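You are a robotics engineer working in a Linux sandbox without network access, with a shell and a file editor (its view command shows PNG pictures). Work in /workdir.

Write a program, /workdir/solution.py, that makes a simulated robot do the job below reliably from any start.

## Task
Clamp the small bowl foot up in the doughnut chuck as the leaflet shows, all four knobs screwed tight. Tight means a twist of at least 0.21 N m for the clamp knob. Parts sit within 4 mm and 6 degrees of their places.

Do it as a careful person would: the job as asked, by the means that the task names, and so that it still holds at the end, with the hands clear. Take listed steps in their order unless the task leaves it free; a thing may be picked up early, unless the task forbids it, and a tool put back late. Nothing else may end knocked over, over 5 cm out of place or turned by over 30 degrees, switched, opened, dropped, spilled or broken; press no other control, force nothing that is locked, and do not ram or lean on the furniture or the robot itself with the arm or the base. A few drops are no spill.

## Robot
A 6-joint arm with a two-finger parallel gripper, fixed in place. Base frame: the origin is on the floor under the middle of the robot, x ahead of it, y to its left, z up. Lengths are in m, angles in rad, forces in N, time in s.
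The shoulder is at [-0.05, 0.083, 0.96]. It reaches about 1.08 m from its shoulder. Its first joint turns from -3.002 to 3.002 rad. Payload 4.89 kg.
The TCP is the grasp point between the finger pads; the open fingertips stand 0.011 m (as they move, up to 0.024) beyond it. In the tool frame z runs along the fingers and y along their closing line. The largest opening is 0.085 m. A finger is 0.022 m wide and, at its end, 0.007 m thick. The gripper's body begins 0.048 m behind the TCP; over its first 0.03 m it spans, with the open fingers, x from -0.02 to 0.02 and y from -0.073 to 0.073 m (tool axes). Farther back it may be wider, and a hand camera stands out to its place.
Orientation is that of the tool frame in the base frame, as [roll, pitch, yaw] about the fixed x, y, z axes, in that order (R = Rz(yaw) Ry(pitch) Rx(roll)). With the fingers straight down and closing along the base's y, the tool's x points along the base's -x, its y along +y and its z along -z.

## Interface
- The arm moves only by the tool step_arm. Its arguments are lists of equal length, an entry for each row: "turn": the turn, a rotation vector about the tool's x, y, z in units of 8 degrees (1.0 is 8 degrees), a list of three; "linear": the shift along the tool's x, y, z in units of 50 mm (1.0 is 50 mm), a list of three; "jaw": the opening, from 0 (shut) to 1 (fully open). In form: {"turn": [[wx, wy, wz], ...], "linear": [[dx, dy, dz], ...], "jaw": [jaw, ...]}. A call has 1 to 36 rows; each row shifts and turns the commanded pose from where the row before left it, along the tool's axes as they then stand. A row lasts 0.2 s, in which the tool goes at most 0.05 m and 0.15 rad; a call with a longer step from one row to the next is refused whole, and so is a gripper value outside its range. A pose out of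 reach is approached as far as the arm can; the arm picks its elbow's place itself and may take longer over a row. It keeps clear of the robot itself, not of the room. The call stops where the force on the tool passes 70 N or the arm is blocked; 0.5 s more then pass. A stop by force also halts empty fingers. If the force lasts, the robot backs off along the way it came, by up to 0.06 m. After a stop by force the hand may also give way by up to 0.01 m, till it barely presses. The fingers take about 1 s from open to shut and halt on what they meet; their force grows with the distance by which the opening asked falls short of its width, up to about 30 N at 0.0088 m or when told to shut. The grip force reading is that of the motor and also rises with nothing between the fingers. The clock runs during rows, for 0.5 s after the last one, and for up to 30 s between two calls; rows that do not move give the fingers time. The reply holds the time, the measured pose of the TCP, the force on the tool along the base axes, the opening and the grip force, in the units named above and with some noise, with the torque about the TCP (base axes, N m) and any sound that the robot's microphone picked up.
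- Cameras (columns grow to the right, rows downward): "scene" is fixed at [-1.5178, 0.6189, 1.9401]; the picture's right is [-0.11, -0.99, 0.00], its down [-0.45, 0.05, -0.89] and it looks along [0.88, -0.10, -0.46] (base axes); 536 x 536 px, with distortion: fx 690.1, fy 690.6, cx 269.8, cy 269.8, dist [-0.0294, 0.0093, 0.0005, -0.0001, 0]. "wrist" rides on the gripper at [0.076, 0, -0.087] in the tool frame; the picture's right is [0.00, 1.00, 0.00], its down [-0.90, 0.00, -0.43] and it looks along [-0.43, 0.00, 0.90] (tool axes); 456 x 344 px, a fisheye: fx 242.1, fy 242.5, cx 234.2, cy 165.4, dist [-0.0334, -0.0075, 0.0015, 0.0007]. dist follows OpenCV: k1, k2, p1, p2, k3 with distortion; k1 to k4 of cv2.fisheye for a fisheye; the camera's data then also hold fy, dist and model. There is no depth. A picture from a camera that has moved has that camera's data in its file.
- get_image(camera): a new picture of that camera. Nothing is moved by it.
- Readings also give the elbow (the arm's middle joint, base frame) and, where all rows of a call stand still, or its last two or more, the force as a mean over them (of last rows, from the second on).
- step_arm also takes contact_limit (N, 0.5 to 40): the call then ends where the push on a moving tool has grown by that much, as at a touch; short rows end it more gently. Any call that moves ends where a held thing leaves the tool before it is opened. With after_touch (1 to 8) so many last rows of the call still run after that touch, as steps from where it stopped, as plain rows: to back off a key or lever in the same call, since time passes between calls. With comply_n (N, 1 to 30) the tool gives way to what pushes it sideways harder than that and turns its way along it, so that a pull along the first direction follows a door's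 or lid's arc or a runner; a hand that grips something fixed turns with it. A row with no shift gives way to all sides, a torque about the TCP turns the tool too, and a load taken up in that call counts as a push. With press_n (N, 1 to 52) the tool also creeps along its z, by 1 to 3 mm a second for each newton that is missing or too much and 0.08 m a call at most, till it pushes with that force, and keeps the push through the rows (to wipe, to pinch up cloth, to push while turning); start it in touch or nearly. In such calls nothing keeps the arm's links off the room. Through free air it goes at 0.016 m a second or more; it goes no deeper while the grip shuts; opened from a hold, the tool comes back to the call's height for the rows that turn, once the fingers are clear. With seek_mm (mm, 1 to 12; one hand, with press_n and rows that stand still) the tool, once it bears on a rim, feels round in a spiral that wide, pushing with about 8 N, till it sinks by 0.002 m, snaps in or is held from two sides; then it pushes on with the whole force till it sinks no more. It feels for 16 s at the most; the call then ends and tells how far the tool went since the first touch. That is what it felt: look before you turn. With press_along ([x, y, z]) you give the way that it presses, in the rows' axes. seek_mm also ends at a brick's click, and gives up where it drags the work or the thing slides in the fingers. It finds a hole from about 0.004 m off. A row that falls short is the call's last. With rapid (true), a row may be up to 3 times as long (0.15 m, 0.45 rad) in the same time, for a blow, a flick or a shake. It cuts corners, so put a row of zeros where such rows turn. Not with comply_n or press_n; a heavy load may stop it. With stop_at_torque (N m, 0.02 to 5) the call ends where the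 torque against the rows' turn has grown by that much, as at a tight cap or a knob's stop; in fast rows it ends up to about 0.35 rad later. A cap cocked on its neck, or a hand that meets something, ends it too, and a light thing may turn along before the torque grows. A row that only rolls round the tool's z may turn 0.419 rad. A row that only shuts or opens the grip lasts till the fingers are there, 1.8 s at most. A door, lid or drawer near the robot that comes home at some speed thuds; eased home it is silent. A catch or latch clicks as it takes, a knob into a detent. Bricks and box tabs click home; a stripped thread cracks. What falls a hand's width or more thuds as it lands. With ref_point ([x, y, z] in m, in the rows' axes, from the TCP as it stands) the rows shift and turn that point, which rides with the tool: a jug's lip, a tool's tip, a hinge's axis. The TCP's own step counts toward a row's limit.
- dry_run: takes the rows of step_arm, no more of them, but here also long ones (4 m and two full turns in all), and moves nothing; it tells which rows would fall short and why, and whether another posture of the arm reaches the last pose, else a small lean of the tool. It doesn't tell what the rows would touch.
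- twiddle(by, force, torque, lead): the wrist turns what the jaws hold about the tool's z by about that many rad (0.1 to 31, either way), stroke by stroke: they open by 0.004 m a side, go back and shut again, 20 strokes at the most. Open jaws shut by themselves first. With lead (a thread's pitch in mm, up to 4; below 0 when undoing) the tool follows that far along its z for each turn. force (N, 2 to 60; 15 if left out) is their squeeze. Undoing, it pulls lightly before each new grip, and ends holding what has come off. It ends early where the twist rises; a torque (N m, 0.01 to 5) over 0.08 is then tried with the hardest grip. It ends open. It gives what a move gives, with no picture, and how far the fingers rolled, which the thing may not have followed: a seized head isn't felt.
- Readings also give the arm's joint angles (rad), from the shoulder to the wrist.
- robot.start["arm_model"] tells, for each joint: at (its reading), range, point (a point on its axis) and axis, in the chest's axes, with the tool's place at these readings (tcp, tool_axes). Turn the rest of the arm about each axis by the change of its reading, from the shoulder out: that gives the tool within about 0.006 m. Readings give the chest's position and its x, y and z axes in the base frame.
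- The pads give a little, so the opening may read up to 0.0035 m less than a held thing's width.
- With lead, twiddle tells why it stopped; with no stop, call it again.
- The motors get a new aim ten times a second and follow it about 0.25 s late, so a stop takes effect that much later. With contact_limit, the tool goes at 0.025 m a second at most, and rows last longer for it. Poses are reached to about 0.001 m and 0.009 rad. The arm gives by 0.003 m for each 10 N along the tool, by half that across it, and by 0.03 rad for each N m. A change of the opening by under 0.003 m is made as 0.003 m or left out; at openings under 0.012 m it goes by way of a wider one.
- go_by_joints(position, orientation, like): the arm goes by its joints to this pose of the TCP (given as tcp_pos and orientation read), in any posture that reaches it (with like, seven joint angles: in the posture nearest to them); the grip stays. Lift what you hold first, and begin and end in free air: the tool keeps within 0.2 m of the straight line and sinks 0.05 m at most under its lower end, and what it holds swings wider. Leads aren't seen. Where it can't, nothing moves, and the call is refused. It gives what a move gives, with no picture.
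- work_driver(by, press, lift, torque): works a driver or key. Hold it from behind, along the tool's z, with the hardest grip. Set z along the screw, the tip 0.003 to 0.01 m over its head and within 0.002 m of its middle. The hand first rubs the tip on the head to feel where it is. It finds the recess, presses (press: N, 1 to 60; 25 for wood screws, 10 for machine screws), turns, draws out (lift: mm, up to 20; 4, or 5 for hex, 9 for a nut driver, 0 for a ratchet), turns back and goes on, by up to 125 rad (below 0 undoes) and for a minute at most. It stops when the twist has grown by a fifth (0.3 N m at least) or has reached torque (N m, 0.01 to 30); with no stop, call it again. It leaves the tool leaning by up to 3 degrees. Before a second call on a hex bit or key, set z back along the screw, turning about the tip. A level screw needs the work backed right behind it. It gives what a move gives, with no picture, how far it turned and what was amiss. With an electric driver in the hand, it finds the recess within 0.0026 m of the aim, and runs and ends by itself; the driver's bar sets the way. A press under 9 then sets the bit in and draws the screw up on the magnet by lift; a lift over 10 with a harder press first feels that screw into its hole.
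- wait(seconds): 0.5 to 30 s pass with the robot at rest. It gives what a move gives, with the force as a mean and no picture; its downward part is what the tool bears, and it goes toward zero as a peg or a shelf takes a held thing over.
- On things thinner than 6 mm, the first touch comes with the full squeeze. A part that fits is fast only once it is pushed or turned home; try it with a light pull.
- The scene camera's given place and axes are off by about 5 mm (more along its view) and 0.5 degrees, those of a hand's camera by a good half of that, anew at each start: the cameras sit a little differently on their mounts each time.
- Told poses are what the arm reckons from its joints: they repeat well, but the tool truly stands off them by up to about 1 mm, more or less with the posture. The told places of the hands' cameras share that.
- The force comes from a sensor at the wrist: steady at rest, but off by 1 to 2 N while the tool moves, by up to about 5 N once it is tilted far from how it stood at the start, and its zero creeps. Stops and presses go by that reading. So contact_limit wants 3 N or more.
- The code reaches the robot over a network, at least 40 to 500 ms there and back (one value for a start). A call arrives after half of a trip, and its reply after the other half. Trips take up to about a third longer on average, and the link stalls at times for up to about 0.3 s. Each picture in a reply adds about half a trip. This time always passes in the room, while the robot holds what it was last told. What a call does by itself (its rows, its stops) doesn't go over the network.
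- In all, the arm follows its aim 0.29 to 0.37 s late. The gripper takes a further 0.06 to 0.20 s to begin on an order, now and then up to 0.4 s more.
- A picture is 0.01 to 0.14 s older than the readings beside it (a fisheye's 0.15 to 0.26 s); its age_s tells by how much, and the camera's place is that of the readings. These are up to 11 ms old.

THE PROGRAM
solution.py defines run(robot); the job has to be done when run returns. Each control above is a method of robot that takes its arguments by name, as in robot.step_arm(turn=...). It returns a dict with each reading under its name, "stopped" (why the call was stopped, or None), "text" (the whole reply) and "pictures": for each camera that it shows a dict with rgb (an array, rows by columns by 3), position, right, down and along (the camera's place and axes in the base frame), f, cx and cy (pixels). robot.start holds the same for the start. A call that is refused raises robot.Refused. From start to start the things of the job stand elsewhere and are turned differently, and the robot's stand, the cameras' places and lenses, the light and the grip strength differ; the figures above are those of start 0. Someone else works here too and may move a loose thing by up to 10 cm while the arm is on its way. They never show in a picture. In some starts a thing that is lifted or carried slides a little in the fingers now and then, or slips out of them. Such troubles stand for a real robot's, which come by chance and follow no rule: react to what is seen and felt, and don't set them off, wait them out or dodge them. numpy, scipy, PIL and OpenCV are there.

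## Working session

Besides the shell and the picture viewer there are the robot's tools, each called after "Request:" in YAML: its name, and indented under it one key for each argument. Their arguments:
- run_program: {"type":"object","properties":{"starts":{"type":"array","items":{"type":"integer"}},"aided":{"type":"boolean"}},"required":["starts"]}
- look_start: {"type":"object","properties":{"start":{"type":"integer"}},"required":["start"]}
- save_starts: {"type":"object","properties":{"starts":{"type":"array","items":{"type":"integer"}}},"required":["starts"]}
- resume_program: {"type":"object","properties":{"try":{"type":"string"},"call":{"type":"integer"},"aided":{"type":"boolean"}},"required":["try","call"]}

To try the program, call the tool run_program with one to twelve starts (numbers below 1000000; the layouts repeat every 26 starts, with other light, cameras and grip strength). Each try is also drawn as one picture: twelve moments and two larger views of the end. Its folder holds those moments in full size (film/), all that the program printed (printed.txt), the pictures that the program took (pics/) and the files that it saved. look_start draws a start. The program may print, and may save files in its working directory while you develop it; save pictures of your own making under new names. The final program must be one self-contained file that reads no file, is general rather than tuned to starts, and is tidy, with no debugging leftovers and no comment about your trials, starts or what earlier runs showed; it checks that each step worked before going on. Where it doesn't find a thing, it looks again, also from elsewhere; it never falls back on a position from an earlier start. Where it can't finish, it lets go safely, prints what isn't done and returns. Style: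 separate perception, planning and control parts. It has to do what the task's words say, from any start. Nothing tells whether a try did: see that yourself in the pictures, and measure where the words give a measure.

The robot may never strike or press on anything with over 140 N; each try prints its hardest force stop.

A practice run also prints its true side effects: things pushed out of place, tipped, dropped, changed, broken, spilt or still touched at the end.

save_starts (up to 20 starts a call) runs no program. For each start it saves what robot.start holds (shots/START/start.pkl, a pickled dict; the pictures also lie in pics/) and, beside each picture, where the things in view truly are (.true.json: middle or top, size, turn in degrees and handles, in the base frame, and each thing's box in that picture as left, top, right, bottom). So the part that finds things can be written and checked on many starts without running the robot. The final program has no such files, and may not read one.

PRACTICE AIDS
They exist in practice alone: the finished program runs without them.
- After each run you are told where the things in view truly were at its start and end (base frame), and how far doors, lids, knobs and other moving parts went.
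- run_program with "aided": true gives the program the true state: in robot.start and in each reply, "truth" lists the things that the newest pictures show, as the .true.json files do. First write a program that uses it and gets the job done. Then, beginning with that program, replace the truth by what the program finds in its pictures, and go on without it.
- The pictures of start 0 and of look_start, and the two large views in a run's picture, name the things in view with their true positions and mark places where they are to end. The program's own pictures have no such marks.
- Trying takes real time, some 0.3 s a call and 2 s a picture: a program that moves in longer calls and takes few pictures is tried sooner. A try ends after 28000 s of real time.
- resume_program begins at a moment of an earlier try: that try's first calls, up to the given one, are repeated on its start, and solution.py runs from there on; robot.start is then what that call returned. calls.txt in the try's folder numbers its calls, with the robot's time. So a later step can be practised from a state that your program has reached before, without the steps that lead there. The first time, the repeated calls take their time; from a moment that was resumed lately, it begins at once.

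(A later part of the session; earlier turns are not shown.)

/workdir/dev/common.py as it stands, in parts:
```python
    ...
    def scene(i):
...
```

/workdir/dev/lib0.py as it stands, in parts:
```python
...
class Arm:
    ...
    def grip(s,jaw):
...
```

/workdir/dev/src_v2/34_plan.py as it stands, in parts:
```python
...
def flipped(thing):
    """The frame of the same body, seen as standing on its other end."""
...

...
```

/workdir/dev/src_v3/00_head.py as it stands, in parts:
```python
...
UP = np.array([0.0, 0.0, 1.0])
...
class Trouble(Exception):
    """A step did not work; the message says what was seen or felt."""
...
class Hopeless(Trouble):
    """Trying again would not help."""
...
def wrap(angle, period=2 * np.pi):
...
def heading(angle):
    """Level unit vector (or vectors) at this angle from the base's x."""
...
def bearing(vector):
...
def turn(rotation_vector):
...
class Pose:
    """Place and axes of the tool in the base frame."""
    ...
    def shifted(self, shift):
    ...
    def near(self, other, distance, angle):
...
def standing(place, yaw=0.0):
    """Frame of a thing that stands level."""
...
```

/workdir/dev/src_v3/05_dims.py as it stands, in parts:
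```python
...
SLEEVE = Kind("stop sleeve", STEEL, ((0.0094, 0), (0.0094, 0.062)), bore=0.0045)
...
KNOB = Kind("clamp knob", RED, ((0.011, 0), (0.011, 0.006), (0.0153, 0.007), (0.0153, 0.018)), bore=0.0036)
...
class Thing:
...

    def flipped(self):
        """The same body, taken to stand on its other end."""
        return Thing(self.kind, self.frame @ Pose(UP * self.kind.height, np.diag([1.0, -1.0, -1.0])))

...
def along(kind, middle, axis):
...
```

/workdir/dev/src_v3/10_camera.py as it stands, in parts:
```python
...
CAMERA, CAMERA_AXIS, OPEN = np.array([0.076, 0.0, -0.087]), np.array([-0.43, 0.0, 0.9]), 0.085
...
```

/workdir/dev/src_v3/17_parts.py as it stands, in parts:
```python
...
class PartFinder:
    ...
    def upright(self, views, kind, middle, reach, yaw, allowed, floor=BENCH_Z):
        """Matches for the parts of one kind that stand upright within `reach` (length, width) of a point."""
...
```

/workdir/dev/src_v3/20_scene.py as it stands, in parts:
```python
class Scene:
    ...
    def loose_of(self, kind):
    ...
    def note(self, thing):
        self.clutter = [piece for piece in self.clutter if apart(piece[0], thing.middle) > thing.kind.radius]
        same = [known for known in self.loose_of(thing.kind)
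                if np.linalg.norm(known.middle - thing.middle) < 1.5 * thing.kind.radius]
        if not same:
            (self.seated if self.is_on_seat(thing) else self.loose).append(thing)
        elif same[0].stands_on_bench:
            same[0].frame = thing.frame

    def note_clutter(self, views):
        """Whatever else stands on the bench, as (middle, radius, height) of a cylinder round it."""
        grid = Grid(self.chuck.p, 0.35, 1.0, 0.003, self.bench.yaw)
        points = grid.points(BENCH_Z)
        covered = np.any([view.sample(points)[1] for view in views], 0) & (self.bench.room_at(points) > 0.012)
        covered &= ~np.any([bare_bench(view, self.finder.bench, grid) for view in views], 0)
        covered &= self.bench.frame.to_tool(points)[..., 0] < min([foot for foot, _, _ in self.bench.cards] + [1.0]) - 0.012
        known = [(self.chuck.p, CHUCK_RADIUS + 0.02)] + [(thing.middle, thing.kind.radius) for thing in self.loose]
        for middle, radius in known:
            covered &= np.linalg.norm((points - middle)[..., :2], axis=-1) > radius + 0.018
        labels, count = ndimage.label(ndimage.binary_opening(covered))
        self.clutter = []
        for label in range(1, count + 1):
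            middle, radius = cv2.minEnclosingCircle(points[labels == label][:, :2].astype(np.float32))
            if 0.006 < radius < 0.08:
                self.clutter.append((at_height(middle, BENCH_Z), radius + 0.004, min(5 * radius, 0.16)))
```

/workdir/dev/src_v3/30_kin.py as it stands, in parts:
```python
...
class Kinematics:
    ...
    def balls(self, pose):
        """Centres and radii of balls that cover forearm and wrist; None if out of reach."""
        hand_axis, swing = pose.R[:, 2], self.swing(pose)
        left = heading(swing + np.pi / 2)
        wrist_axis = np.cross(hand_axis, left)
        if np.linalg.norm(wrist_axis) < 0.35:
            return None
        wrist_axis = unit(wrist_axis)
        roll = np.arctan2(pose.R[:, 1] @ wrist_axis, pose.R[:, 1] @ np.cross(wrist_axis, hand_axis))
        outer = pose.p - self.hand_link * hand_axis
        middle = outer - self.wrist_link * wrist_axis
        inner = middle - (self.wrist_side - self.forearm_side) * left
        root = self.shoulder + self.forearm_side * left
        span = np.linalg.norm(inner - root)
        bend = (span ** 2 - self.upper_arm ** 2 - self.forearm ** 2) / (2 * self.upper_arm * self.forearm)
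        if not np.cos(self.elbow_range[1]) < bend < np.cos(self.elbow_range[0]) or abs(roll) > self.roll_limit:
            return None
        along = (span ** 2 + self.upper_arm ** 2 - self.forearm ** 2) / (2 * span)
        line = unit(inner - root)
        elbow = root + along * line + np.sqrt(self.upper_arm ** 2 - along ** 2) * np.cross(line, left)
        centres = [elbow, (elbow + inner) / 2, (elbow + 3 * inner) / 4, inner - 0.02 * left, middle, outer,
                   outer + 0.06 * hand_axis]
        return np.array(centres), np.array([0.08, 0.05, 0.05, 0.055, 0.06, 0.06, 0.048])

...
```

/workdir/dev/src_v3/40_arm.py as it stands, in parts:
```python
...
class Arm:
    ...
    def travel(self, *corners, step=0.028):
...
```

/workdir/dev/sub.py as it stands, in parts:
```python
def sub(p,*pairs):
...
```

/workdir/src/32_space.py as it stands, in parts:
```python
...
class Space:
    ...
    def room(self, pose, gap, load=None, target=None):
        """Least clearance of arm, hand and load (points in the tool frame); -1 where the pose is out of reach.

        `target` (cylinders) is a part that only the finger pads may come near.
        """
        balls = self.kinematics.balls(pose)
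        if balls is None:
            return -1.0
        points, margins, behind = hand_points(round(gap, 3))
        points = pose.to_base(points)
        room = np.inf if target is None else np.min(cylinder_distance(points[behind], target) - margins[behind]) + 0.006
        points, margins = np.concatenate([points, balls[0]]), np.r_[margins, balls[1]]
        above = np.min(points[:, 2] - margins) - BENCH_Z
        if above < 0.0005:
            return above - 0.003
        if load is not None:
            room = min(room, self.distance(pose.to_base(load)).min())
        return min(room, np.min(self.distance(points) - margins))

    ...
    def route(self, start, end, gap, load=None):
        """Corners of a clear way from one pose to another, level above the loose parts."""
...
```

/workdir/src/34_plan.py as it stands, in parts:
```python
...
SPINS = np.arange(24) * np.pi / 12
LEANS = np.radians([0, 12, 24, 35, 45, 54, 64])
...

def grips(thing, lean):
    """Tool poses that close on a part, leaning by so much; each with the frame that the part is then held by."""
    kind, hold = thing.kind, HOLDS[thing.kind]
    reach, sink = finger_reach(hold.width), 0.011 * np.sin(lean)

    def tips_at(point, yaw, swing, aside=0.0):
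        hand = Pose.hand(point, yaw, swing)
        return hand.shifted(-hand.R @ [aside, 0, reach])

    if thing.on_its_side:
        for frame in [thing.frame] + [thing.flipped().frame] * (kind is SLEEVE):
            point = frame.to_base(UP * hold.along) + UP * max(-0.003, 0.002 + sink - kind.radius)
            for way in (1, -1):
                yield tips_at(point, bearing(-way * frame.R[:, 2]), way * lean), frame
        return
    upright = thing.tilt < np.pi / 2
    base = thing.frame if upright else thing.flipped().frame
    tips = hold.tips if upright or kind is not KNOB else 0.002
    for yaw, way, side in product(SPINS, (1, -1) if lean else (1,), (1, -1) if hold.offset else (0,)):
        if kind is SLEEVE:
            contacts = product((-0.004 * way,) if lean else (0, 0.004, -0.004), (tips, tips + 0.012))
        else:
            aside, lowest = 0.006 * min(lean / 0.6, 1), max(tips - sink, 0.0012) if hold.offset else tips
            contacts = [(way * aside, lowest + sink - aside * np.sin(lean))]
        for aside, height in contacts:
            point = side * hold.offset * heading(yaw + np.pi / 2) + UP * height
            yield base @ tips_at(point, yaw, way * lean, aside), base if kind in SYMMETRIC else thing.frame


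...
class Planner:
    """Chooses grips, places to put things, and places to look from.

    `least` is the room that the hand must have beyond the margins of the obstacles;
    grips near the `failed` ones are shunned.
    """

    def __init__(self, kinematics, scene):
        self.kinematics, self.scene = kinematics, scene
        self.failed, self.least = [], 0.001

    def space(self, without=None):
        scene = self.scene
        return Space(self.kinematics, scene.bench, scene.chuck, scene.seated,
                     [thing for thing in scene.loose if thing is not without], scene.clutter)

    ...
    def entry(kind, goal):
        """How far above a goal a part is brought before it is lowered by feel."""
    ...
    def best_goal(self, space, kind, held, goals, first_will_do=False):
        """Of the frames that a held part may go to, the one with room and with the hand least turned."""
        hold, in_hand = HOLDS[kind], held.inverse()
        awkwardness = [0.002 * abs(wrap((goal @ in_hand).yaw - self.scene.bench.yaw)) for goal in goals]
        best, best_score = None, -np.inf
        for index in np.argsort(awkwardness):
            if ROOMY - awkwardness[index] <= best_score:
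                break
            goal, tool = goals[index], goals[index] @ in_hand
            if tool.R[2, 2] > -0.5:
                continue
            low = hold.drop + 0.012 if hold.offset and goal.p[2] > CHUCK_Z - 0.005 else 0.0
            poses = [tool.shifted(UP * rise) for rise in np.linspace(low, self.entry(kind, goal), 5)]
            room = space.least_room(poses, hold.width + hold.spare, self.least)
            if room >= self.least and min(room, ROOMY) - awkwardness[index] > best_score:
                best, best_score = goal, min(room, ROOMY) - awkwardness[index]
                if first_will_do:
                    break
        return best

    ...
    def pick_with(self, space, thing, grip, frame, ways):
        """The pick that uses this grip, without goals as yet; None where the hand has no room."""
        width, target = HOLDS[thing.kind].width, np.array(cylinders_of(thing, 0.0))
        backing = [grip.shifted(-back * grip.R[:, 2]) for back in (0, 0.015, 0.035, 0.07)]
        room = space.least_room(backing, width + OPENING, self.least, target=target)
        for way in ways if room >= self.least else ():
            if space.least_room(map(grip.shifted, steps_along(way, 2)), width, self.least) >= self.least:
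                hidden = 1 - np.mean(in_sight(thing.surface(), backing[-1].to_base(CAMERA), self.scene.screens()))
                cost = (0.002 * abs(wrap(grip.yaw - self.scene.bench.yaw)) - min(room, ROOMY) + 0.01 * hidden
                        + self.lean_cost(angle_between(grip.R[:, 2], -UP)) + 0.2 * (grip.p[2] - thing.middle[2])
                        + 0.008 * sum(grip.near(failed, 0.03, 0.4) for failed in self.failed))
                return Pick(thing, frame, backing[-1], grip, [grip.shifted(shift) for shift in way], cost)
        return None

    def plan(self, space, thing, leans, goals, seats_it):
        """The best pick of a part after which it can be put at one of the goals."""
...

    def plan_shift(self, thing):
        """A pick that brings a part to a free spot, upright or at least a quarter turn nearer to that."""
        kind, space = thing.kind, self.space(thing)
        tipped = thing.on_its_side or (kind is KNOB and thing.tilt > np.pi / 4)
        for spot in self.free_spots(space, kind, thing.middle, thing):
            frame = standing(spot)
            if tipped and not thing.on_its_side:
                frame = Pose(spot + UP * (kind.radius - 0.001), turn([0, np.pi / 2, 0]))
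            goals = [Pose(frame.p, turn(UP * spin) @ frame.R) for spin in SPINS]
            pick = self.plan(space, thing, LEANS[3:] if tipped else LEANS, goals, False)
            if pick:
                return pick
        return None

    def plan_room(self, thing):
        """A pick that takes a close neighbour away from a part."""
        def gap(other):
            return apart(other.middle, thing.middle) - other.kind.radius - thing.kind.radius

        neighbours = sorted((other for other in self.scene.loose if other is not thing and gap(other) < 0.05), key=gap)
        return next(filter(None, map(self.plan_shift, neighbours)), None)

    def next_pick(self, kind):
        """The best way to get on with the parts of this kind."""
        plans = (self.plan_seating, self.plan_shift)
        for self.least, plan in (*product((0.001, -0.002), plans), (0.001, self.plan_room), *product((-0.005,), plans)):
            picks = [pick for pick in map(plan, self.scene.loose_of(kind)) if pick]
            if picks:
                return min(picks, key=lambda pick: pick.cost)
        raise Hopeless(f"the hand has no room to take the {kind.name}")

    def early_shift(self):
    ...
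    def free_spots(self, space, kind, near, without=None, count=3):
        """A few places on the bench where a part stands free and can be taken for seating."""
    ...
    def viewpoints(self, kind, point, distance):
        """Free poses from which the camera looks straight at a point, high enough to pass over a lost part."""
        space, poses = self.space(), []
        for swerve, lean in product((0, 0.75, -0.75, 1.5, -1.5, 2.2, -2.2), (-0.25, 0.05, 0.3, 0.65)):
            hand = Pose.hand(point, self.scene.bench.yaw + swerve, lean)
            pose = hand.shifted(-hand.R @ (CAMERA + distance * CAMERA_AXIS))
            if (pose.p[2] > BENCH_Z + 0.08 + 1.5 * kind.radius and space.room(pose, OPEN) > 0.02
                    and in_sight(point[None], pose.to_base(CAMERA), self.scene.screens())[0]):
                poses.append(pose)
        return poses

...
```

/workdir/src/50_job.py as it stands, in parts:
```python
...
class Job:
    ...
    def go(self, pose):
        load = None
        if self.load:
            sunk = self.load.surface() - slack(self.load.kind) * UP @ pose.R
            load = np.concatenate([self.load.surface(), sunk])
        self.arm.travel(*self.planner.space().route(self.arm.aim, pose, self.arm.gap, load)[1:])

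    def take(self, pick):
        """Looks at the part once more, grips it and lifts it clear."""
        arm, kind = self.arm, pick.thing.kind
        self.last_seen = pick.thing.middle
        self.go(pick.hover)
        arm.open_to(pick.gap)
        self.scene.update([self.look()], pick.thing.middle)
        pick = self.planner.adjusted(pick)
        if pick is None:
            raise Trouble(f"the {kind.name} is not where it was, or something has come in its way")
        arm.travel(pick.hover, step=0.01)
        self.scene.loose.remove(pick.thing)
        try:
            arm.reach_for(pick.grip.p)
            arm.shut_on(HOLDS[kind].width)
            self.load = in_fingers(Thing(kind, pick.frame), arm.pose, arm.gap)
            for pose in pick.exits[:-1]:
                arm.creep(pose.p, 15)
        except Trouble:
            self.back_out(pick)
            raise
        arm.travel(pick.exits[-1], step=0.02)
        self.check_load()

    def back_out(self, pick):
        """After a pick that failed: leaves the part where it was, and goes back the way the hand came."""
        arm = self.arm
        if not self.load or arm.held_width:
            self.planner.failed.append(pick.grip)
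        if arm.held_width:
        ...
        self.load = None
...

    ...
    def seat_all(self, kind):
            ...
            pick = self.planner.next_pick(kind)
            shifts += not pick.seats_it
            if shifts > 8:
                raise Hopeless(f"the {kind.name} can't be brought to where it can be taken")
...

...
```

```bash
cd /workdir && rm -rf dev/src_v4 && cp -r src dev/src_v4 && cat > /tmp/e.py <<'EOF'
exec(open('dev/sub.py').read())
sub('src/30_kin.py',
"""        centres = [elbow,""",
"""        # Swung far round, the arm would meet the robot's own mast, and the sooner the higher its elbow stands.
        if not np.interp(elbow[2] - self.shoulder[2], (0.29, 0.37), (-2.1, -1.88)) < swing < 1.8:
            return None
        centres = [elbow,""")
sub('src/32_space.py',
"""; -1 where the pose is out of reach.""", """; negative where the pose is out of reach.""",
"""            return -1.0
        points, margins, behind""", """            return -0.01
        points, margins, behind""")
sub('src/34_plan.py',
"""    grips near the `failed` ones are shunned.""", """    poses near the `failed` ones are shunned.""",
"""    def space(self, without=None):""",
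"""    def failures_near(self, pose):
        return sum(pose.near(failed, 0.03, 0.4) for failed in self.failed)

    def space(self, without=None):""",
"""        awkwardness = [0.002 * abs(wrap((goal @ in_hand).yaw - self.scene.bench.yaw)) for goal in goals]
""",
"""        entries = [(goal @ in_hand).shifted(UP * self.entry(kind, goal)) for goal in goals]
        awkwardness = [0.002 * abs(wrap(pose.yaw - self.scene.bench.yaw)) + 0.004 * self.failures_near(pose)
                       for pose in entries]
""",
"""0.008 * sum(grip.near(failed, 0.03, 0.4) for failed in self.failed))""", """0.008 * self.failures_near(backing[-1]))""",
"""        for frame in [thing.frame] + [thing.flipped().frame] * (kind is SLEEVE):
""",
"""        for end in (1, -1) if kind is SLEEVE else (1,):
            frame = along(kind, thing.middle, end * thing.frame.R[:, 2]).frame
""",
("    def plan_shift(self, thing):", "    def plan_room"),
'''    def plan_move(self, thing, leans, lay):
        """A pick that brings a part to a free spot, where it is stood upright or laid on its side."""
        kind, space = thing.kind, self.space(thing)
        for spot in self.free_spots(space, kind, thing.middle, thing):
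            goals = [along(kind, spot + UP * kind.radius, heading(spin)).frame if lay else standing(spot, spin)
                     for spin in SPINS]
            pick = self.plan(space, thing, leans, goals, False)
            if pick:
                return pick
        return None

    def plan_shift(self, thing):
        """A pick that brings a part into the open and, as far as there is room for that, nearer to upright."""
        if thing.on_its_side:
            return self.plan_move(thing, LEANS[3:], lay=False) or self.plan_move(thing, LEANS[:3], lay=True)
        if thing.kind is KNOB and thing.tilt > np.pi / 4:
            return self.plan_move(thing, LEANS[3:], lay=True) or self.plan_move(thing.flipped(), LEANS, lay=False)
        return self.plan_move(thing, LEANS, lay=False)

''',
"""        \"\"\"The best way to get on with the parts of this kind.\"\"\"""", """        \"\"\"The best way to get on with the parts of this kind; None where the hand has no room for any.\"\"\"""",
"""        raise Hopeless(f"the hand has no room to take the {kind.name}")
""", """        return None
""",
"""space.room(pose, OPEN) > 0.02
""", """space.room(pose, OPEN) > 0.02
                    and not self.failures_near(pose)
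""")
EOF
grep -n "frames_along" src/*.py; cat src/10_camera.py src/12_bench.py src/14_edges.py | head -420
```

```text
src/05_dims.py:104:def frames_along(axes):
src/05_dims.py:111:    return Thing(kind, Pose(middle - axis * kind.height / 2, frames_along(axis)))
src/18_fallen.py:61:        points = middles[..., None, :] + self.shape @ np.swapaxes(frames_along(axes), -1, -2)
src/18_fallen.py:72:        middles = random.choice(seeds, size) - np.einsum("...ij,...j", frames_along(axes), random.choice(self.shape, size))


# ------------------------------------------------------------------ perception

CAMERA, CAMERA_AXIS, OPEN = np.array([0.076, 0.0, -0.087]), np.array([-0.43, 0.0, 0.9]), 0.085


def finger_reach(gap):
    """How far the fingertips stand beyond the TCP; they swing on parallel links."""
    return np.sqrt(0.0572 ** 2 - (gap / 2 - 0.0049) ** 2) - 0.0318


def hand_boxes(gap):
    """The gripper as boxes (low corner, high corner) in the tool frame."""
    tip, half = finger_reach(gap), gap / 2
    boxes = [((-0.020, -0.045, -0.098), (0.020, 0.045, -0.050))]
    for x, y0, y1, z0, z1 in ((0.011, half, half + 0.009, tip - 0.005, tip),
                              (0.011, half, half + 0.014, tip - 0.039, tip - 0.005),
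                              (0.014, half - 0.002, half + 0.031, -0.050, tip - 0.039),
                              (0.020, max(half - 0.012, 0.009), half + 0.012, -0.050, tip - 0.050),
                              (0.011, 0.045, max(0.066, half + 0.031), -0.085, -0.042)):
        boxes += [((-x, y0, z0), (x, y1, z1)), ((-x, -y1, z0), (x, -y0, z1))]
    return np.array(boxes)


def tint(rgb):
    """Log red/green, log blue/green and log green: a colour cast only shifts these."""
    logs = np.log(np.maximum(rgb, 0) + 4.0)
    return np.stack([logs[..., 0] - logs[..., 1], logs[..., 2] - logs[..., 1], logs[..., 1]], -1)


def in_sight(points, eye, screens):
    """Which points are not hidden from the eye by any of these level discs (middle, radius)."""
    to_eye, clear = eye - points, np.ones(points.shape[:-1], bool)
    for middle, radius in screens:
        rise = middle[2] - points[..., 2]
        crossing = points[..., :2] + to_eye[..., :2] * (rise / to_eye[..., 2])[..., None]
        clear &= (rise < 0.002) | (np.sum((crossing - middle[:2]) ** 2, -1) > (radius + 0.002) ** 2)
    return clear


def look_up(image, spots):
    """An image's values between its pixels; 0 outside it."""
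    flat = spots.reshape(-1, 2).astype(np.float32)
    values = cv2.remap(image, np.resize(flat, (len(flat) // 1024 + 1, 1024, 2)), None, cv2.INTER_LINEAR)
    return values.reshape(-1, *image.shape[2:])[:len(flat)].reshape(*spots.shape[:-1], *image.shape[2:])


class View:
    """A picture with its camera.

    `mount` corrects the camera's told place and axes. `screens` are level discs
    (middle, radius) that are known to hide what lies behind them.
    """

    def __init__(self, picture, mount=None, tool=None, gap=None):
        self.rgb, self.screens = picture["rgb"].astype(np.float32), []
        self.mount = np.zeros(6) if mount is None else mount
        self.tool, self.gap = tool, gap
        # Taken from the tool's pose, a hand camera's place agrees best with where the fingers are.
        self.told_place = np.array(picture["position"], float) if tool is None else tool.to_base(CAMERA)
        axes = np.array([picture["right"], picture["down"], picture["along"]], float)
        self.told_axes = Rotation.from_matrix(axes.T).as_matrix()
        self.focal = np.array([picture["f"], picture["fy"]], float)
        self.centre = np.array([picture["cx"], picture["cy"]], float) - 0.5
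        self.dist = np.array(picture["dist"], float)
        self.fisheye = picture["model"] == "fisheye"
        self.usable = self._usable_pixels()

    @property
    def place(self):
        return self.told_place + self.told_axes @ self.mount[:3]

    @property
    def axes(self):
        return self.told_axes @ turn(self.mount[3:])

    def _usable_pixels(self):
        """1 where a pixel shows the room, 0 on the picture's border and on the gripper."""
        height, width = self.rgb.shape[:2]
        usable = np.zeros((height, width), np.float32)
        usable[2:-2, 2:-2] = 1
        if self.tool is None:
            return usable
        spots = np.moveaxis(np.mgrid[0:width:2, 0:height:2], 0, -1) + 0.5
        hidden = np.linalg.norm(spots - self.centre, axis=-1) > self.focal[0]
        eye, rays = self.tool.to_tool(self.place), self.rays(spots) @ self.tool.R + 1e-12
        margin = 0.0015 if self.mount.any() else 0.004
        for low, high in hand_boxes(self.gap):
            near, far = (low - margin - eye) / rays, (high + margin - eye) / rays
            hidden |= np.minimum(near, far).max(-1) < np.maximum(near, far).min(-1)
        return usable * ~np.kron(hidden.T, np.ones((2, 2), bool))[:height, :width]

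    def _bend(self, value):
        """The lens's distortion of an angle (fisheye) or a slope (plain lens)."""
        k = self.dist
        return value * np.polyval([k[3], k[2], k[1], k[0], 1] if self.fisheye else [k[4], k[1], k[0], 1], value ** 2)

    def rays(self, spots):
        flat = (np.asarray(spots, float) - self.centre) / self.focal
        bent = np.maximum(np.linalg.norm(flat, axis=-1, keepdims=True), 1e-9)
        straight = bent
        for _ in range(5):
            straight = straight * bent / self._bend(straight)
        angle = straight if self.fisheye else np.arctan(straight)
        return np.concatenate([flat / bent * np.sin(angle), np.cos(angle)], -1) @ self.axes.T

    def project(self, points):
        local = (np.asarray(points, float) - self.place) @ self.axes
        flat, depth = local[..., :2], local[..., 2:]
        radius = np.maximum(np.linalg.norm(flat, axis=-1, keepdims=True), 1e-12)
        angle = np.arctan2(radius, depth)
        bent = self._bend(np.minimum(angle, 1.6) if self.fisheye else np.tan(np.minimum(angle, 1.1)))
        return flat / radius * bent * self.focal + self.centre

    def pixels(self, spots):
        """Colours at picture positions, and whether each is a usable one."""
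        return look_up(self.rgb, spots), look_up(self.usable, spots) > 0.99

    def on_level(self, z):
        """For each pixel, where its ray comes down to this height (far off if it never does)."""
        rays = self.rays(np.moveaxis(np.indices(self.usable.shape)[::-1], 0, -1))
        return self.place + rays * (z - self.place[2]) / np.minimum(rays[..., 2:], -0.01)

    def cover(self, thing):
        """Mask of the pixels that a thing covers."""
        def rim(radius, height):
            return np.round(self.project(thing.frame.to_base(circle(radius, height, 36)[0]))).astype(np.int32)

        mask, kind = np.zeros(self.usable.shape, np.uint8), thing.kind
        if (thing.middle - self.place) @ self.axes[:, 2] > 0:
            for low, high in zip(kind.profile, kind.profile[1:]):
                cv2.fillConvexPoly(mask, cv2.convexHull(np.concatenate([rim(*low), rim(*high)])), 1)
            if kind in FLAT:
                holes = [cv2.fillPoly(np.zeros_like(mask), [rim(kind.bore, end)], 1) for end in (0, kind.height)]
                mask[(holes[0] & holes[1]) > 0] = 0
        return mask > 0

    @cached_property
    def well_inside(self):
        return cv2.erode(self.usable, np.ones((25, 25))) > 0

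    def shows(self, points, tool=None):
        """From 0 to 1, how well this camera would show points were the tool at `tool`: best near by and from above."""
        motion = self.tool @ (tool or self.tool).inverse()
        eye = motion.to_tool(self.place)
        spots = np.clip(self.project(motion.to_base(points)), 0, np.array(self.usable.shape[::-1]) - 1).astype(int)
        distance = np.linalg.norm(eye - points, axis=-1)
        seen = self.well_inside[spots[:, 1], spots[:, 0]] & (distance < 0.42) & in_sight(points, eye, self.screens)
        return seen * np.interp((eye[2] - points[:, 2]) / distance, (0.3, 0.72), (0, 1))

    def sample(self, points):
        colours, seen = self.pixels(self.project(points))
        return colours, seen & in_sight(points, self.place, self.screens)


class Grid:
    """Level square cells round a point; the first index runs along `yaw`."""

    def __init__(self, middle, half_length, half_width, cell, yaw=0.0):
        self.middle, self.cell = at_height(middle, 0.0), cell
        self.axes = heading(np.array([yaw, yaw + np.pi / 2]))
        self.half = np.round(np.array([half_length, half_width]) / cell).astype(int)
        self.shape = tuple(2 * self.half + 1)

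    def point(self, index, z):
        return self.middle + (np.asarray(index) - self.half) * self.cell @ self.axes + z * UP

    def points(self, z):
        return self.point(np.moveaxis(np.indices(self.shape), 0, -1), z)

    def index(self, points):
        return (np.asarray(points) - self.middle) @ self.axes.T / self.cell + self.half

    def ring_mean(self, values, inner, outer):
        """For each cell, the mean of `values` over a ring round it (a disc for inner <= 0)."""
        size = int(outer / self.cell) + 1
        radius = np.hypot(*np.mgrid[-size:size + 1, -size:size + 1])
        kernel = np.clip(outer / self.cell - radius + 0.5, 0, 1)
        if inner > 0:
            kernel *= np.clip(radius - inner / self.cell + 0.5, 0, 1)
        return cv2.filter2D(values.astype(np.float32), -1, (kernel / kernel.sum()).astype(np.float32),
                            borderType=cv2.BORDER_CONSTANT)


def likeness(shade, material, spread, darkest=-0.6):
    """0 to 1: how well tints (as differences from the bench's) match a material."""
    miss = np.sum((shade[..., :2] - material[:2]) ** 2, -1)
    return np.exp(-miss / (2 * spread ** 2)) * (shade[..., 2] > material[2] + darkest)


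def bench_tint(view):
    """Tint of the bench top: the greenest large patch at bench height within the arm's reach."""
    points = Grid(np.zeros(3), 1.1, 1.1, 0.006).points(BENCH_Z)
    colours, seen = view.sample(points)
    tints = tint(cv2.blur(colours, (3, 3)))
    tints = tints[ndimage.binary_erosion(seen) & (tints[..., 2] > 3.7) & (tints[..., 1] < 0.05)
                  & (np.linalg.norm(points[..., :2], axis=-1) > 0.35)]
    if len(tints) < 500:
        return None
    warmth = tints[:, 0] + 0.5 * tints[:, 1]
    middle = np.median(tints[warmth <= np.percentile(warmth, 12)], 0)
    for _ in range(6):
        miss = np.linalg.norm(tints[:, :2] - middle[:2], axis=1)
        middle = np.median(tints[miss <= max(0.04, miss.min())], 0)
    return middle


def spot_chuck(view, bench):
    """Rough middle of the whole wooden disc that is the chuck, and a score from 0 to 1."""
    grid = Grid(np.zeros(3), 1.15, 1.15, 0.005)
    points = grid.points(CHUCK_Z)
    colours, seen = view.sample(points)
    wood = likeness(tint(cv2.blur(colours, (3, 3))) - bench, WOOD, 0.09) * seen
    score = (0.5 * grid.ring_mean(wood, 0.04, CHUCK_RADIUS) + 0.5 * grid.ring_mean(wood, 0, 0.035)
             - 0.7 * grid.ring_mean(wood, CHUCK_RADIUS + 0.005, CHUCK_RADIUS + 0.03))
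    score[np.abs(np.linalg.norm(points[..., :2], axis=-1) - 0.7) > 0.35] = 0
    best = np.unravel_index(score.argmax(), score.shape)
    return points[best], float(score[best])


def bare_bench(view, bench, grid):
    """Cells in which a view shows bare bench."""
    colours, seen = view.sample(grid.points(BENCH_Z))
    shade = tint(cv2.blur(colours, (3, 3))) - bench
    return seen & (np.linalg.norm(shade[..., :2], axis=-1) < 0.06) & (np.abs(shade[..., 2] + 0.3) < 0.7)


def large_patches(mask, least):
    """The patches of a mask that are not thin and have at least so many cells."""
    labels, _ = ndimage.label(ndimage.binary_opening(mask, iterations=2))
    return (labels > 0) & (np.bincount(labels.ravel()) >= least)[labels]


def bench_cells(views, bench, grid):
    """Cells of bare bench, in patches that reach to near the grid's middle."""
    bare = large_patches(np.any([bare_bench(view, bench, grid) for view in views], 0), 0.01 / grid.cell ** 2)
    labels, _ = ndimage.label(bare)
    near = np.linalg.norm(grid.points(0.0) - grid.middle, axis=-1) < 0.25
    if not (bare & near).any():
        raise Trouble("no bench in view")
    return np.isin(labels, labels[bare & near])


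def bench_facing(view, bench, chuck):
    """Yaw that looks straight across the bench: square to its edge on the robot's side."""
    grid = Grid(chuck, 0.6, 0.6, 0.005)
    cells = np.argwhere(bench_cells([view], bench, grid))
    points = grid.point(cells, 0.0)
    yaws = bearing(chuck) + np.radians(np.arange(-50, 50, 0.5))
    depths = points @ heading(yaws).T
    fronts = np.percentile(depths, 0.2, axis=0)
    return yaws[np.argmax(np.sum(depths < fronts + 0.02, axis=0))]


@dataclass
class Bench:
    """The bench top, in a frame whose x runs across it, away from the robot.

    Walls are taken to stand at its back and at its ends. `cards` holds the
    leaflets that lean on it, each as (foot's x, right end's y, left end's y).
    """
    frame: Pose
    low: np.ndarray
    high: np.ndarray
    cards: list

    @property
    def yaw(self):
        return bearing(self.frame.R[:, 0])

    def room_at(self, points):
        """How far points lie inside the bench's open top."""
        flat = self.frame.to_tool(points)[..., :2]
        room = np.minimum(flat - self.low, self.high - flat).min(-1)
        for foot, right, left in self.cards:
            outside = np.stack([foot - flat[..., 0], right - flat[..., 1], flat[..., 1] - left])
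            room = np.minimum(room, outside.max(0))
        return room


def measure_bench(views, bench, chuck, yaw):
    grid = Grid(chuck, 0.45, 1.0, 0.005, yaw)
    frame, points = standing(at_height(chuck, BENCH_Z), yaw), grid.points(BENCH_Z)
    flat = frame.to_tool(points)[..., :2]
    bare = bench_cells(views, bench, grid)
    low, high = np.percentile(flat[bare], [0.1, 99.9], axis=0)
    paper = np.any([seen & (likeness(tint(cv2.blur(colours, (2, 2))) - bench, PAPER, 0.035) > 0.4)
                    for colours, seen in (view.sample(points) for view in views)], 0)
    paper &= ~bare & np.all((flat > low + 0.02) & (flat < high - 0.04), -1)
    labels, count = ndimage.label(large_patches(ndimage.binary_closing(paper, np.ones((3, 9))), 60))
    cards = []
    for label in range(1, count + 1):
        patch = labels == label
        columns = np.flatnonzero(patch.any(0))
        nearest = flat[patch.argmax(0)[columns], columns]
        foot = np.percentile(nearest[:, 0], 30)
        along = nearest[nearest[:, 0] < foot + 0.02, 1]
        if np.ptp(along) > 0.12:
            cards.append((foot - 0.005, along.min(), along.max()))
    return Bench(frame, low, high, cards)


# Mixes of red, green and blue in which an edge is sought.
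COLOUR = np.array([[1.0, -1.0, 0.0], [0.35, 0.35, -0.7], [0.12, 0.12, 0.12]])
HUE = COLOUR[:2]
BRIGHTNESS = np.full((1, 3), 1 / 3)


@dataclass
class Edges:
    """Points of a model's outline (in its own frame) and the lines on which a view shows them.

    `inside` and `outside` are the tints beside each edge; `sought` counts the points that were in sight.
    """
    view: View
    sought: int
    points: np.ndarray
    spots: np.ndarray
    normals: np.ndarray
    inside: np.ndarray
    outside: np.ndarray

    def only(self, keep):
        return Edges(self.view, self.sought, self.points[keep], self.spots[keep], self.normals[keep],
                     self.inside[keep], self.outside[keep])

    def misses(self, frame):
        """Pixels by which the model, standing at `frame`, misses the edges."""
        return np.sum((self.view.project(frame.to_base(self.points)) - self.spots) * self.normals, -1)


def all_misses(found, frame):
    return np.concatenate([edges.misses(frame) for edges in found] + [np.zeros(0)])


def picture_normals(view, frame, line):
    """Picture positions of a line's points, and the directions that lead out of the model there."""
    points, tangents, outward = line
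    spots = view.project(frame.to_base(points))
    normals = unit(view.project(frame.to_base(points + 1e-4 * tangents)) - spots)[:, ::-1] * [1, -1]
    out = view.project(frame.to_base(points + 1e-4 * outward)) - spots
    return spots, normals * np.sign(np.sum(normals * out, -1))[:, None]


def find_edges(view, frame, line, span, mix=COLOUR):
    """The strongest edge within `span` pixels of each point of a line (points, tangents, outward)."""
    points = line[0]
    spots, normals = picture_normals(view, frame, line)
    offsets = np.arange(-span - 2.5, span + 2.6, 0.5)
    across = spots[:, None] + offsets[:, None] * normals[:, None]
    beside = np.array([-0.7, 0, 0.7])[:, None, None, None] * (normals[:, ::-1] * [1, -1])[:, None]
    colours, seen = view.pixels(across + beside)
    colours, seen = colours.mean(0), seen.all((0, 2)) & in_sight(frame.to_base(points), view.place, view.screens)
    slope = np.linalg.norm(ndimage.gaussian_filter1d(colours @ mix.T, 1.4, axis=1, order=1), axis=-1) * 2
    peak, rows = 5 + slope[:, 5:-5].argmax(1), np.arange(len(points))
    before, top, after = (slope[rows, peak + step] for step in (-1, 0, 1))
    exact = offsets[peak] + 0.25 * (before - after) / np.minimum(before - 2 * top + after, -1e-6)
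    edges = Edges(view, int(seen.sum()), points, spots + exact[:, None] * normals, normals,
                  tint(colours[rows, peak - 5]), tint(colours[rows, peak + 5]))
    return edges.only(seen & (top >= np.maximum(before, after)) & (top > 1.5))


def circle(radius, height, count, hole=False, middle=0.0):
    outward = heading(np.arange(count) * 2 * np.pi / count)
    return np.array([middle + outward * radius + UP * height, np.cross(UP, outward), -outward if hole else outward])


def wall_in_view(view, frame, line, depth):
    """Pixels by which the wall under a rim shows beyond that rim; negative where it is turned away."""
    spots, normals = picture_normals(view, frame, line)
    return np.sum((view.project(frame.to_base(line[0] - UP * depth)) - spots) * normals, -1)


def rod_sides(view, frame, foot, radius, heights):
    side = unit(np.cross(UP, frame.to_tool(view.place) - foot))
    outward = np.repeat([side, -side], len(heights), axis=0)
    points = foot + outward * radius + np.tile(heights, 2)[:, None] * UP
    return np.array([points, np.broadcast_to(UP, points.shape), outward])


def bright_band(view, frame, kind):
    """The outline of what shines on a steel tube that lies on its side: the band that mirrors the room above."""
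    middle = bearing(unit(frame.to_tool(view.place) * [1, 1, 0]) + frame.R[2])
    normals = heading(middle + np.linspace(-0.9, 0.9, 9))
    around, heights = np.cross(UP, normals), np.linspace(0.06, 0.94, 12) * kind.height
    ends = [(normals[index] * kind.radius + UP * height, around[index], way * UP)
            for height, way in ((0, -1), (kind.height, 1)) for index in range(1, 8)]
    sides = [(normals[index] * kind.radius + UP * height, UP, way * around[index])
             for index, way in ((0, -1), (-1, 1)) for height in heights]
    return np.swapaxes(ends + sides, 0, 1)


def silhouette(view, frame, profile, count):
    """The outline of a turned shape in any pose, without the bridges over its hollows."""
    around = 72
    surface = np.concatenate([circle(radius, height, around)[0] for radius, height in profile])
    eye, middle = frame.to_tool(view.place), surface.mean(0)
    sight = unit(middle - eye)
    across = np.linalg.svd(sight[None])[2][1:]
    flat = (surface - eye) @ across.T / ((surface - eye) @ sight)[:, None]
    start = cv2.convexHull(flat.astype(np.float32), returnPoints=False)[:, 0]
    end = np.roll(start, -1)
    reached = np.r_[0, np.cumsum(np.linalg.norm(flat[end] - flat[start], axis=1))]
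    piece, part = np.divmod(np.interp(np.arange(count) / count * reached[-1], reached, np.arange(len(reached))), 1)
    start, end = start[piece.astype(int)], end[piece.astype(int)]
    tangents = surface[end] - surface[start]
    points = surface[start] + part[:, None] * tangents
    outward = unit(np.cross(tangents, points - eye))
    outward *= np.sign(np.sum(outward * (points - middle), -1))[:, None]
    return np.array([points, unit(tangents), outward])[:, np.abs(start // around - end // around) <= 1]
```

```bash
cd /workdir && cat > /tmp/e.py <<'EOF'
exec(open('dev/sub.py').read())
sub('src/30_kin.py',
"""        centres = [elbow,""",
"""        # Swung far round, the arm would meet the robot's own mast, and the sooner the higher its elbow stands.
        if not np.interp(elbow[2] - self.shoulder[2], (0.29, 0.37), (-2.1, -1.88)) < swing < 1.8:
            return None
        centres = [elbow,""")
sub('src/32_space.py',
"""; -1 where the pose is out of reach.""", """; negative where the pose is out of reach.""",
"""            return -1.0
        points, margins, behind""", """            return -0.01
        points, margins, behind""")
sub('src/34_plan.py',
"""    grips near the `failed` ones are shunned.""", """    poses near the `failed` ones are shunned.""",
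"""    def space(self, without=None):""",
"""    def failures_near(self, pose):
        return sum(pose.near(failed, 0.03, 0.4) for failed in self.failed)

    def space(self, without=None):""",
"""        awkwardness = [0.002 * abs(wrap((goal @ in_hand).yaw - self.scene.bench.yaw)) for goal in goals]
""",
"""        entries = [(goal @ in_hand).shifted(UP * self.entry(kind, goal)) for goal in goals]
        awkwardness = [0.002 * abs(wrap(pose.yaw - self.scene.bench.yaw)) + 0.004 * self.failures_near(pose)
                       for pose in entries]
""",
"""0.008 * sum(grip.near(failed, 0.03, 0.4) for failed in self.failed))""", """0.008 * self.failures_near(backing[-1]))""",
"""def grips(thing, lean):""",
'''def tipped(kind, middle, tilt, yaw):
    """Frame of a part whose axis is tipped by `tilt` toward `yaw`."""
    axes = turn(UP * yaw) @ turn([0, tilt, 0])
    return Pose(middle - axes[:, 2] * kind.height / 2, axes)


def grips(thing, lean):''',
"""        for frame in [thing.frame] + [thing.flipped().frame] * (kind is SLEEVE):
""",
"""        for end in [thing] + [thing.flipped()] * (kind is SLEEVE):
            frame = tipped(kind, thing.middle, end.tilt, bearing(end.frame.R[:, 2]))
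""",
("    def plan_shift(self, thing):", "    def plan_room"),
'''    def plan_move(self, thing, leans, quarters):
        """A pick that brings a part to a free spot, where it will rest so many quarter turns from upright."""
        kind, space = thing.kind, self.space(thing)
        for spot in self.free_spots(space, kind, thing.middle, thing):
            middle = spot + UP * (kind.radius if quarters == 1 else kind.height / 2)
            pick = self.plan(space, thing, leans, [tipped(kind, middle, quarters * np.pi / 2, spin) for spin in SPINS], False)
            if pick:
                return pick
        return None

    def plan_shift(self, thing):
        """A pick that brings a part into the open, a quarter turn nearer to upright if there is room for that."""
        quarters = 1 if thing.on_its_side else 2 * (thing.kind is KNOB and thing.tilt > np.pi / 4)
        righting = self.plan_move(thing, LEANS[3:], quarters - 1) if quarters else None
        return righting or self.plan_move(thing, LEANS, quarters)

''',
'''        """The best way to get on with the parts of this kind."""''', '''        """The best way to get on with the parts of this kind; None where the hand has no room for any."""''',
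"""        raise Hopeless(f"the hand has no room to take the {kind.name}")
""", """        return None
""",
"""space.room(pose, OPEN) > 0.02
""", """space.room(pose, OPEN) > 0.02
                    and not self.failures_near(pose)
""")
sub('src/05_dims.py',
"""    def flipped(self):""",
'''    def overlaps(self, other):
        """Whether another of its kind could not be where it is said to be, as this one is in the way."""
        x, y, z = (other.middle - self.middle) @ self.frame.R
        return np.hypot(x, y) < 1.7 * self.kind.radius and abs(z) < max(1.5 * self.kind.radius, 0.8 * self.kind.height)

    def flipped(self):''')
sub('src/20_scene.py',
("        same = [known for known in", "        if not same"),
"""        same = [known for known in self.loose_of(thing.kind) if known.overlaps(thing)]
""",
"""        elif same[0].stands_on_bench:""", """        elif same[0].stands_on_bench or not thing.stands_on_bench:""",
"""    def note_clutter(""",
'''    def forget(self, kind):
        """Has the loose parts of a kind looked for anew."""
        if not all(thing.stands_on_bench for thing in self.loose_of(kind)):
            self.fallen = kind
        self.loose = [thing for thing in self.loose if thing.kind is not kind]

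    def note_clutter(''')
sub('src/50_job.py',
"""        self.arm.travel(*self.planner.space().route(self.arm.aim, pose, self.arm.gap, load)[1:])
""",
"""        try:
            self.arm.travel(*self.planner.space().route(self.arm.aim, pose, self.arm.gap, load)[1:])
        except Trouble:
            self.planner.failed.append(pose)
            raise
""",
"self.planner.failed.append(pick.grip)", "self.planner.failed.append(pick.hover)",
"""            shifts += not pick.seats_it
""",
"""            if pick is None:
                self.last_seen = self.scene.loose_of(kind)[0].middle
                self.scene.forget(kind)
                raise Trouble(f"the hand has no room to take the {kind.name}")
            shifts += not pick.seats_it
""")
EOF
python3 /tmp/e.py && cat dev/common.py dev/p1.py && grep -n "stands_on_bench" src/*.py
```

```text
import sys,glob,pickle,json,time
sys.path.insert(0,'/workdir/dev')
import build
exec(compile(build.source(),'src','exec'),globals())
np.set_printoptions(precision=4,suppress=True,linewidth=200)
RUNS=sorted(glob.glob('/workdir/runs/00[89]_*')+glob.glob('/workdir/runs/010_*'),key=lambda r:int(r.split('start')[-1])%26)
def load(r):
    d=pickle.load(open(r+'/shots.pkl','rb')); m=np.zeros(6)
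    d['views']=[View(s['pic'],m,Pose(s['p'],s['R']),s['gap']) for s in d['shots']]; d['mount']=m
    d['V']={}
    for s,v in zip(d['shots'],d['views']): d['V'].setdefault(s['tag'],v); v.tag=s['tag']
    d['start']=int(r.split('start')[-1]); return d
def save(name,im,sc=1):
    im=np.clip(im,0,255).astype(np.uint8)
    if sc!=1: im=cv2.resize(im,None,fx=sc,fy=sc,interpolation=cv2.INTER_CUBIC)
    cv2.imwrite('/workdir/view/'+name+'.png',im[...,::-1] if im.ndim==3 else im)
def tile(L,n):
    L=list(L)
    while len(L)%n:L.append(np.zeros_like(L[0]))
    return np.vstack([np.hstack(L[i:i+n]) for i in range(0,len(L),n)])
def loadc(r):
    d=load(r); c=pickle.load(open('/workdir/dev/calib.pkl','rb'))[r]; d['mount'][:]=c[:6]; d['frame']=standing(c[6:9],c[9]); d['bench']=bench_tint(d['V']['first']); return d
def truth_of(d,n): return [np.array(t['centre']) for t in d['truth'] if n in t['name'].split() and ('stop' in t['name'] or n!='sleeve') and ('clamp' in t['name'] or n not in('knob','ring'))]
def crop(v,P,h=40,sc=5):
    c=v.project(P); M=np.array([[-sc,0,sc*(c[0]+h)],[0,-sc,sc*(c[1]+h)]],float)
    return cv2.warpAffine(v.rgb,M,(int(2*h*sc),int(2*h*sc)),flags=cv2.INTER_CUBIC)
NAMES={BLOCK:'block',PAD:'pad',BOWL:'bowl',COLLAR:'collar',SLEEVE:'sleeve',RING:'ring',KNOB:'knob'}
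KIN=Kinematics(pickle.load(open('/workdir/shots/0/start.pkl','rb')))
def scene_of(d,truth=True):
    b=d['bench']; V=[d['V'][k] for k in ('s0','s1','s2','s3','s4')]
    S=Scene(PartFinder(b),measure_bench(V+[d['V']['first']],b,d['frame'].p,d['yaw']),d['frame'])
    for v in V: v.screens=S.screens()
    S.update(V)
    for k in PARTS:
        for t in truth_of(d,NAMES[k]):
            if all(apart(t,q.middle)>.01 for q in S.loose_of(k)): S.loose.append(Thing(k,standing(at_height(t,.74))))
    S.note_clutter(V); return S
def loadrun(r):
    d=pickle.load(open(glob.glob('/workdir/runs/'+r+'*')[0]+'/shots.pkl','rb')); c=d['scene']; B=c['bench']
    th=lambda t:t and Thing(PARTS[t[0]],Pose(t[1],t[2]))
    d['finder']=PartFinder(c['green'])
    def scene(i):
        s=d['shots'][i]; S=Scene(d['finder'],Bench(Pose(B[0],B[1]),*B[2:]),Pose(*c['chuck'])); S.clutter=c['clutter']
        S.seated=[th(t) for t in s['seated'] or []]; S.loose=[th(t) for t in s['loose'] or []]; return S
    def view(i):
        s=d['shots'][i]; pic=dict(s['pic']); pic['rgb']=cv2.imdecode(pic['rgb'],1)
        v=View(pic,d['mount'],Pose(s['p'],s['R']),s['gap']); v.screens=scene(i).screens(); v.tag=s['tag']; v.load=th(s['load']); v.truth=s['truth']; return v
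    d['view']=view; d['sc']=scene; return d
def overlay(v,P,found,h=60,sc=4,frame=None):
    im=np.ascontiguousarray(np.clip(crop(v,P,h,sc)*1.3,0,255).astype(np.uint8)); c=v.project(P)
    for e in found:
        for q in e.spots: cv2.circle(im,tuple(int(x) for x in sc*(c+h-q)),1,(0,255,0),-1)
        if frame is not None and len(e.points):
            for q in v.project(frame.to_base(e.points)): cv2.circle(im,tuple(int(x) for x in sc*(c+h-q)),1,(255,255,0),-1)
    return im
exec(open('/workdir/dev/common.py').read())
import copy
try: SC=pickle.load(open('/workdir/dev/scenes.pkl','rb'))
except FileNotFoundError:
    SC=[]
    for r in RUNS:
        S=scene_of(loadc(r)); SC.append(dict(b=S.finder.bench,bench=(S.bench.frame.p,S.bench.frame.R,S.bench.low,S.bench.high,S.bench.cards),chuck=(S.chuck.p,S.chuck.R),loose=[(PARTS.index(t.kind),t.frame.p,t.frame.R) for t in S.loose],clutter=S.clutter))
        print(r[-2:],np.round(S.bench.cards,2).tolist(),[(*np.round(S.bench.frame.to_tool(c[0])[:2],2).tolist(),round(c[1],3)) for c in S.clutter if S.bench.frame.to_tool(c[0])[1]<.68])
    pickle.dump(SC,open('/workdir/dev/scenes.pkl','wb'))
def mk(i):
    c=SC[i]; B=c['bench']; S=Scene(PartFinder(c['b']),Bench(Pose(B[0],B[1]),*B[2:]),Pose(*c['chuck'])); S.clutter=c['clutter']
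    S.loose=[Thing(PARTS[k],Pose(p,R)) for k,p,R in c['loose']]; return S
def lean(p): return round(np.degrees(angle_between(p.R[:,2],-UP)))
def simulate(S):
    P=Planner(KIN,S); log=[]; pose=Pose.hand(at_height(S.chuck.p,1.0),S.bench.yaw)
    def do(pk):
        nonlocal pose
        k=pk.thing.kind; P.space().route(pose,pk.hover,pk.gap); S.loose.remove(pk.thing); held=pk.grip.inverse()@pk.frame
        g=P.best_goal(P.space(),k,held,pk.goals); end=(g@held.inverse()).shifted(UP*P.entry(k,g))
        P.space().route(pk.exits[-1],end,HOLDS[k].width,Thing(k,held).surface()); pose=end
        (S.seated if pk.seats_it else S.loose).append(Thing(k,g))
        sl=apart(pk.exits[-1].p,pk.grip.p)
        if P.least<0 or lean(pk.grip) or sl>0 or not pk.seats_it: log.append('%s%s%d%s'%(NAMES[k],'' if pk.seats_it else '>',lean(pk.grip),'/s%d'%(sl*1000+.5) if sl>0 else '')+'!'*(P.least<0))
    for _ in range(8):
        pk=P.early_shift()
        if not pk: break
        log.append('early'); do(pk)
    for k in PARTS:
        n=0
        while S.free_seats(k):
            n+=1
            try: pk=P.next_pick(k)
            except Trouble: pk=None
            if not pk or n>9: log.append('STUCK %s %s'%(NAMES[k],[np.round(S.bench.frame.to_tool(t.middle)[:2],3).tolist() for t in S.loose_of(k)])); break
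            do(pk)
    return log
if __name__=='__main__':
  for i in [int(a) for a in sys.argv[1:]] or range(26):
    t0=time.time()
    try: log=simulate(mk(i))
    except Trouble as e: log=['TROUBLE',str(e)]
    print(i,'%.0fs'%(time.time()-t0),' '.join(log),flush=True)
src/05_dims.py:77:    def stands_on_bench(self):
src/20_scene.py:89:        elif same[0].stands_on_bench or not thing.stands_on_bench:
src/20_scene.py:94:        if not all(thing.stands_on_bench for thing in self.loose_of(kind)):
src/50_job.py:200:        if as_expected and thing.stands_on_bench:
```

```bash
cd /workdir && cat dev/m3.py; grep -E "PRINT|INJ|TRACES h" runs/028_start140/log.txt | cut -c1-170 | head -20; grep -E "LOOK|PRINT" runs/029_start149/log.txt | tail -4; grep -E "LOOK|PRINT" runs/029_start137/log.txt | tail -4
```

```text
exec(open('/workdir/dev/common.py').read())
d=loadrun(sys.argv[1]); n=int(sys.argv[2]); sc=float(sys.argv[3]); L=[]
for i,s in enumerate(d['shots']):
    if s['tag'] in sys.argv[4:] or str(i) in sys.argv[4:]:
        im=np.ascontiguousarray(cv2.imdecode(s['pic']['rgb'],1)[::-1,::-1]); im=cv2.resize(im,None,fx=sc,fy=sc,interpolation=cv2.INTER_CUBIC if sc>1 else cv2.INTER_AREA)
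        cv2.putText(im,'%d %s'%(i,s['tag']),(5,15),0,.5,(0,255,255),1); L.append(im)
save('a',tile(L,n)); c=d['scene']; print(c['green'],c['bench'][2:],np.degrees(bearing(c['bench'][1][:,0])),c['chuck'][0],len(c['clutter']))
 37   92.5 INJECTED centring block [-0.001  0.     0.198]
 37   92.5 PRINT Trying again: injected slip of centring block.
 47  123.4 TRACES hits 195 share 0.87 tilt 7.7 yaw 170.7 fit-true [ 2.8 -2.2 25.3] tilt 172 yaw -146.0 [-0.005 -0.04   0.103] fill 0.83
 55  145.7 PRINT Trying again: the fingers shut to 0 mm instead of 32 mm.
 65  176.9 TRACES hits 188 share 0.84 tilt 7.7 yaw 160.4 fit-true [ 2.7 -2.3 25.7] tilt 172 yaw -146.0 [-0.005 -0.04   0.104] fill 0.83
 73  200.4 PRINT Trying again: the fingers shut to 0 mm instead of 32 mm.
 83  232.2 TRACES hits 192 share 0.87 tilt 8.0 yaw 143.2 fit-true [ 2.9 -2.4 25.1] tilt 172 yaw -146.0 [-0.005 -0.04   0.103] fill 0.82
 91  255.8 PRINT Trying again: the fingers shut to 0 mm instead of 32 mm.
101  288.4 TRACES hits 188 share 0.84 tilt 7.2 yaw 138.5 fit-true [ 2.8 -2.  25.5] tilt 172 yaw -146.0 [-0.005 -0.04   0.103] fill 0.80
109  312.9 PRINT Trying again: the fingers shut to 0 mm instead of 32 mm.
119  346.1 TRACES hits 191 share 0.86 tilt 7.5 yaw 157.9 fit-true [ 2.7 -2.  25.3] tilt 172 yaw -146.0 [-0.005 -0.04   0.103] fill 0.83
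127  373.8 PRINT Trying again: the fingers shut to 0 mm instead of 32 mm.
137  409.1 TRACES hits 194 share 0.87 tilt 7.5 yaw 155.0 fit-true [ 2.9 -1.8 25.1] tilt 172 yaw -146.0 [-0.005 -0.039  0.103] fill 0.82
145  434.2 PRINT Trying again: the fingers shut to 0 mm instead of 32 mm.
155  467.3 TRACES hits 189 share 0.84 tilt 7.4 yaw 164.2 fit-true [ 2.7 -2.  24.9] tilt 172 yaw -146.0 [-0.005 -0.04   0.103] fill 0.84
163  495.6 PRINT Trying again: the fingers shut to 0 mm instead of 32 mm.
173  531.6 TRACES hits 186 share 0.84 tilt 7.9 yaw 161.4 fit-true [ 3.  -2.3 24.8] tilt 172 yaw -146.0 [-0.005 -0.04   0.103] fill 0.83
182  561.8 PRINT Trying again: the fingers shut to 0 mm instead of 32 mm.
193  599.2 TRACES hits 193 share 0.86 tilt 7.3 yaw 160.9 fit-true [ 2.7 -2.  25.3] tilt 172 yaw -146.0 [-0.005 -0.04   0.103] fill 0.83
202  629.1 PRINT Stopped: the fingers shut to 0 mm instead of 32 mm. Not done: centring block, rim pad, bowl, cork collar, stop sleeve, clamp ring, clamp knob.
241  646.3 LOOK 70 check_load
248  679.8 LOOK 71 take
254  691.3 LOOK 72 check_load
258  701.8 PRINT Stopped: the hand has no room to take the stop sleeve. Not done: stop sleeve, clamp ring, clamp knob.
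204  529.8 LOOK 49 search
207  539.5 LOOK 50 search
209  545.1 LOOK 51 search
209  545.1 PRINT Stopped: the hand has no room to take the stop sleeve. Not done: stop sleeve, clamp ring, clamp knob.
```

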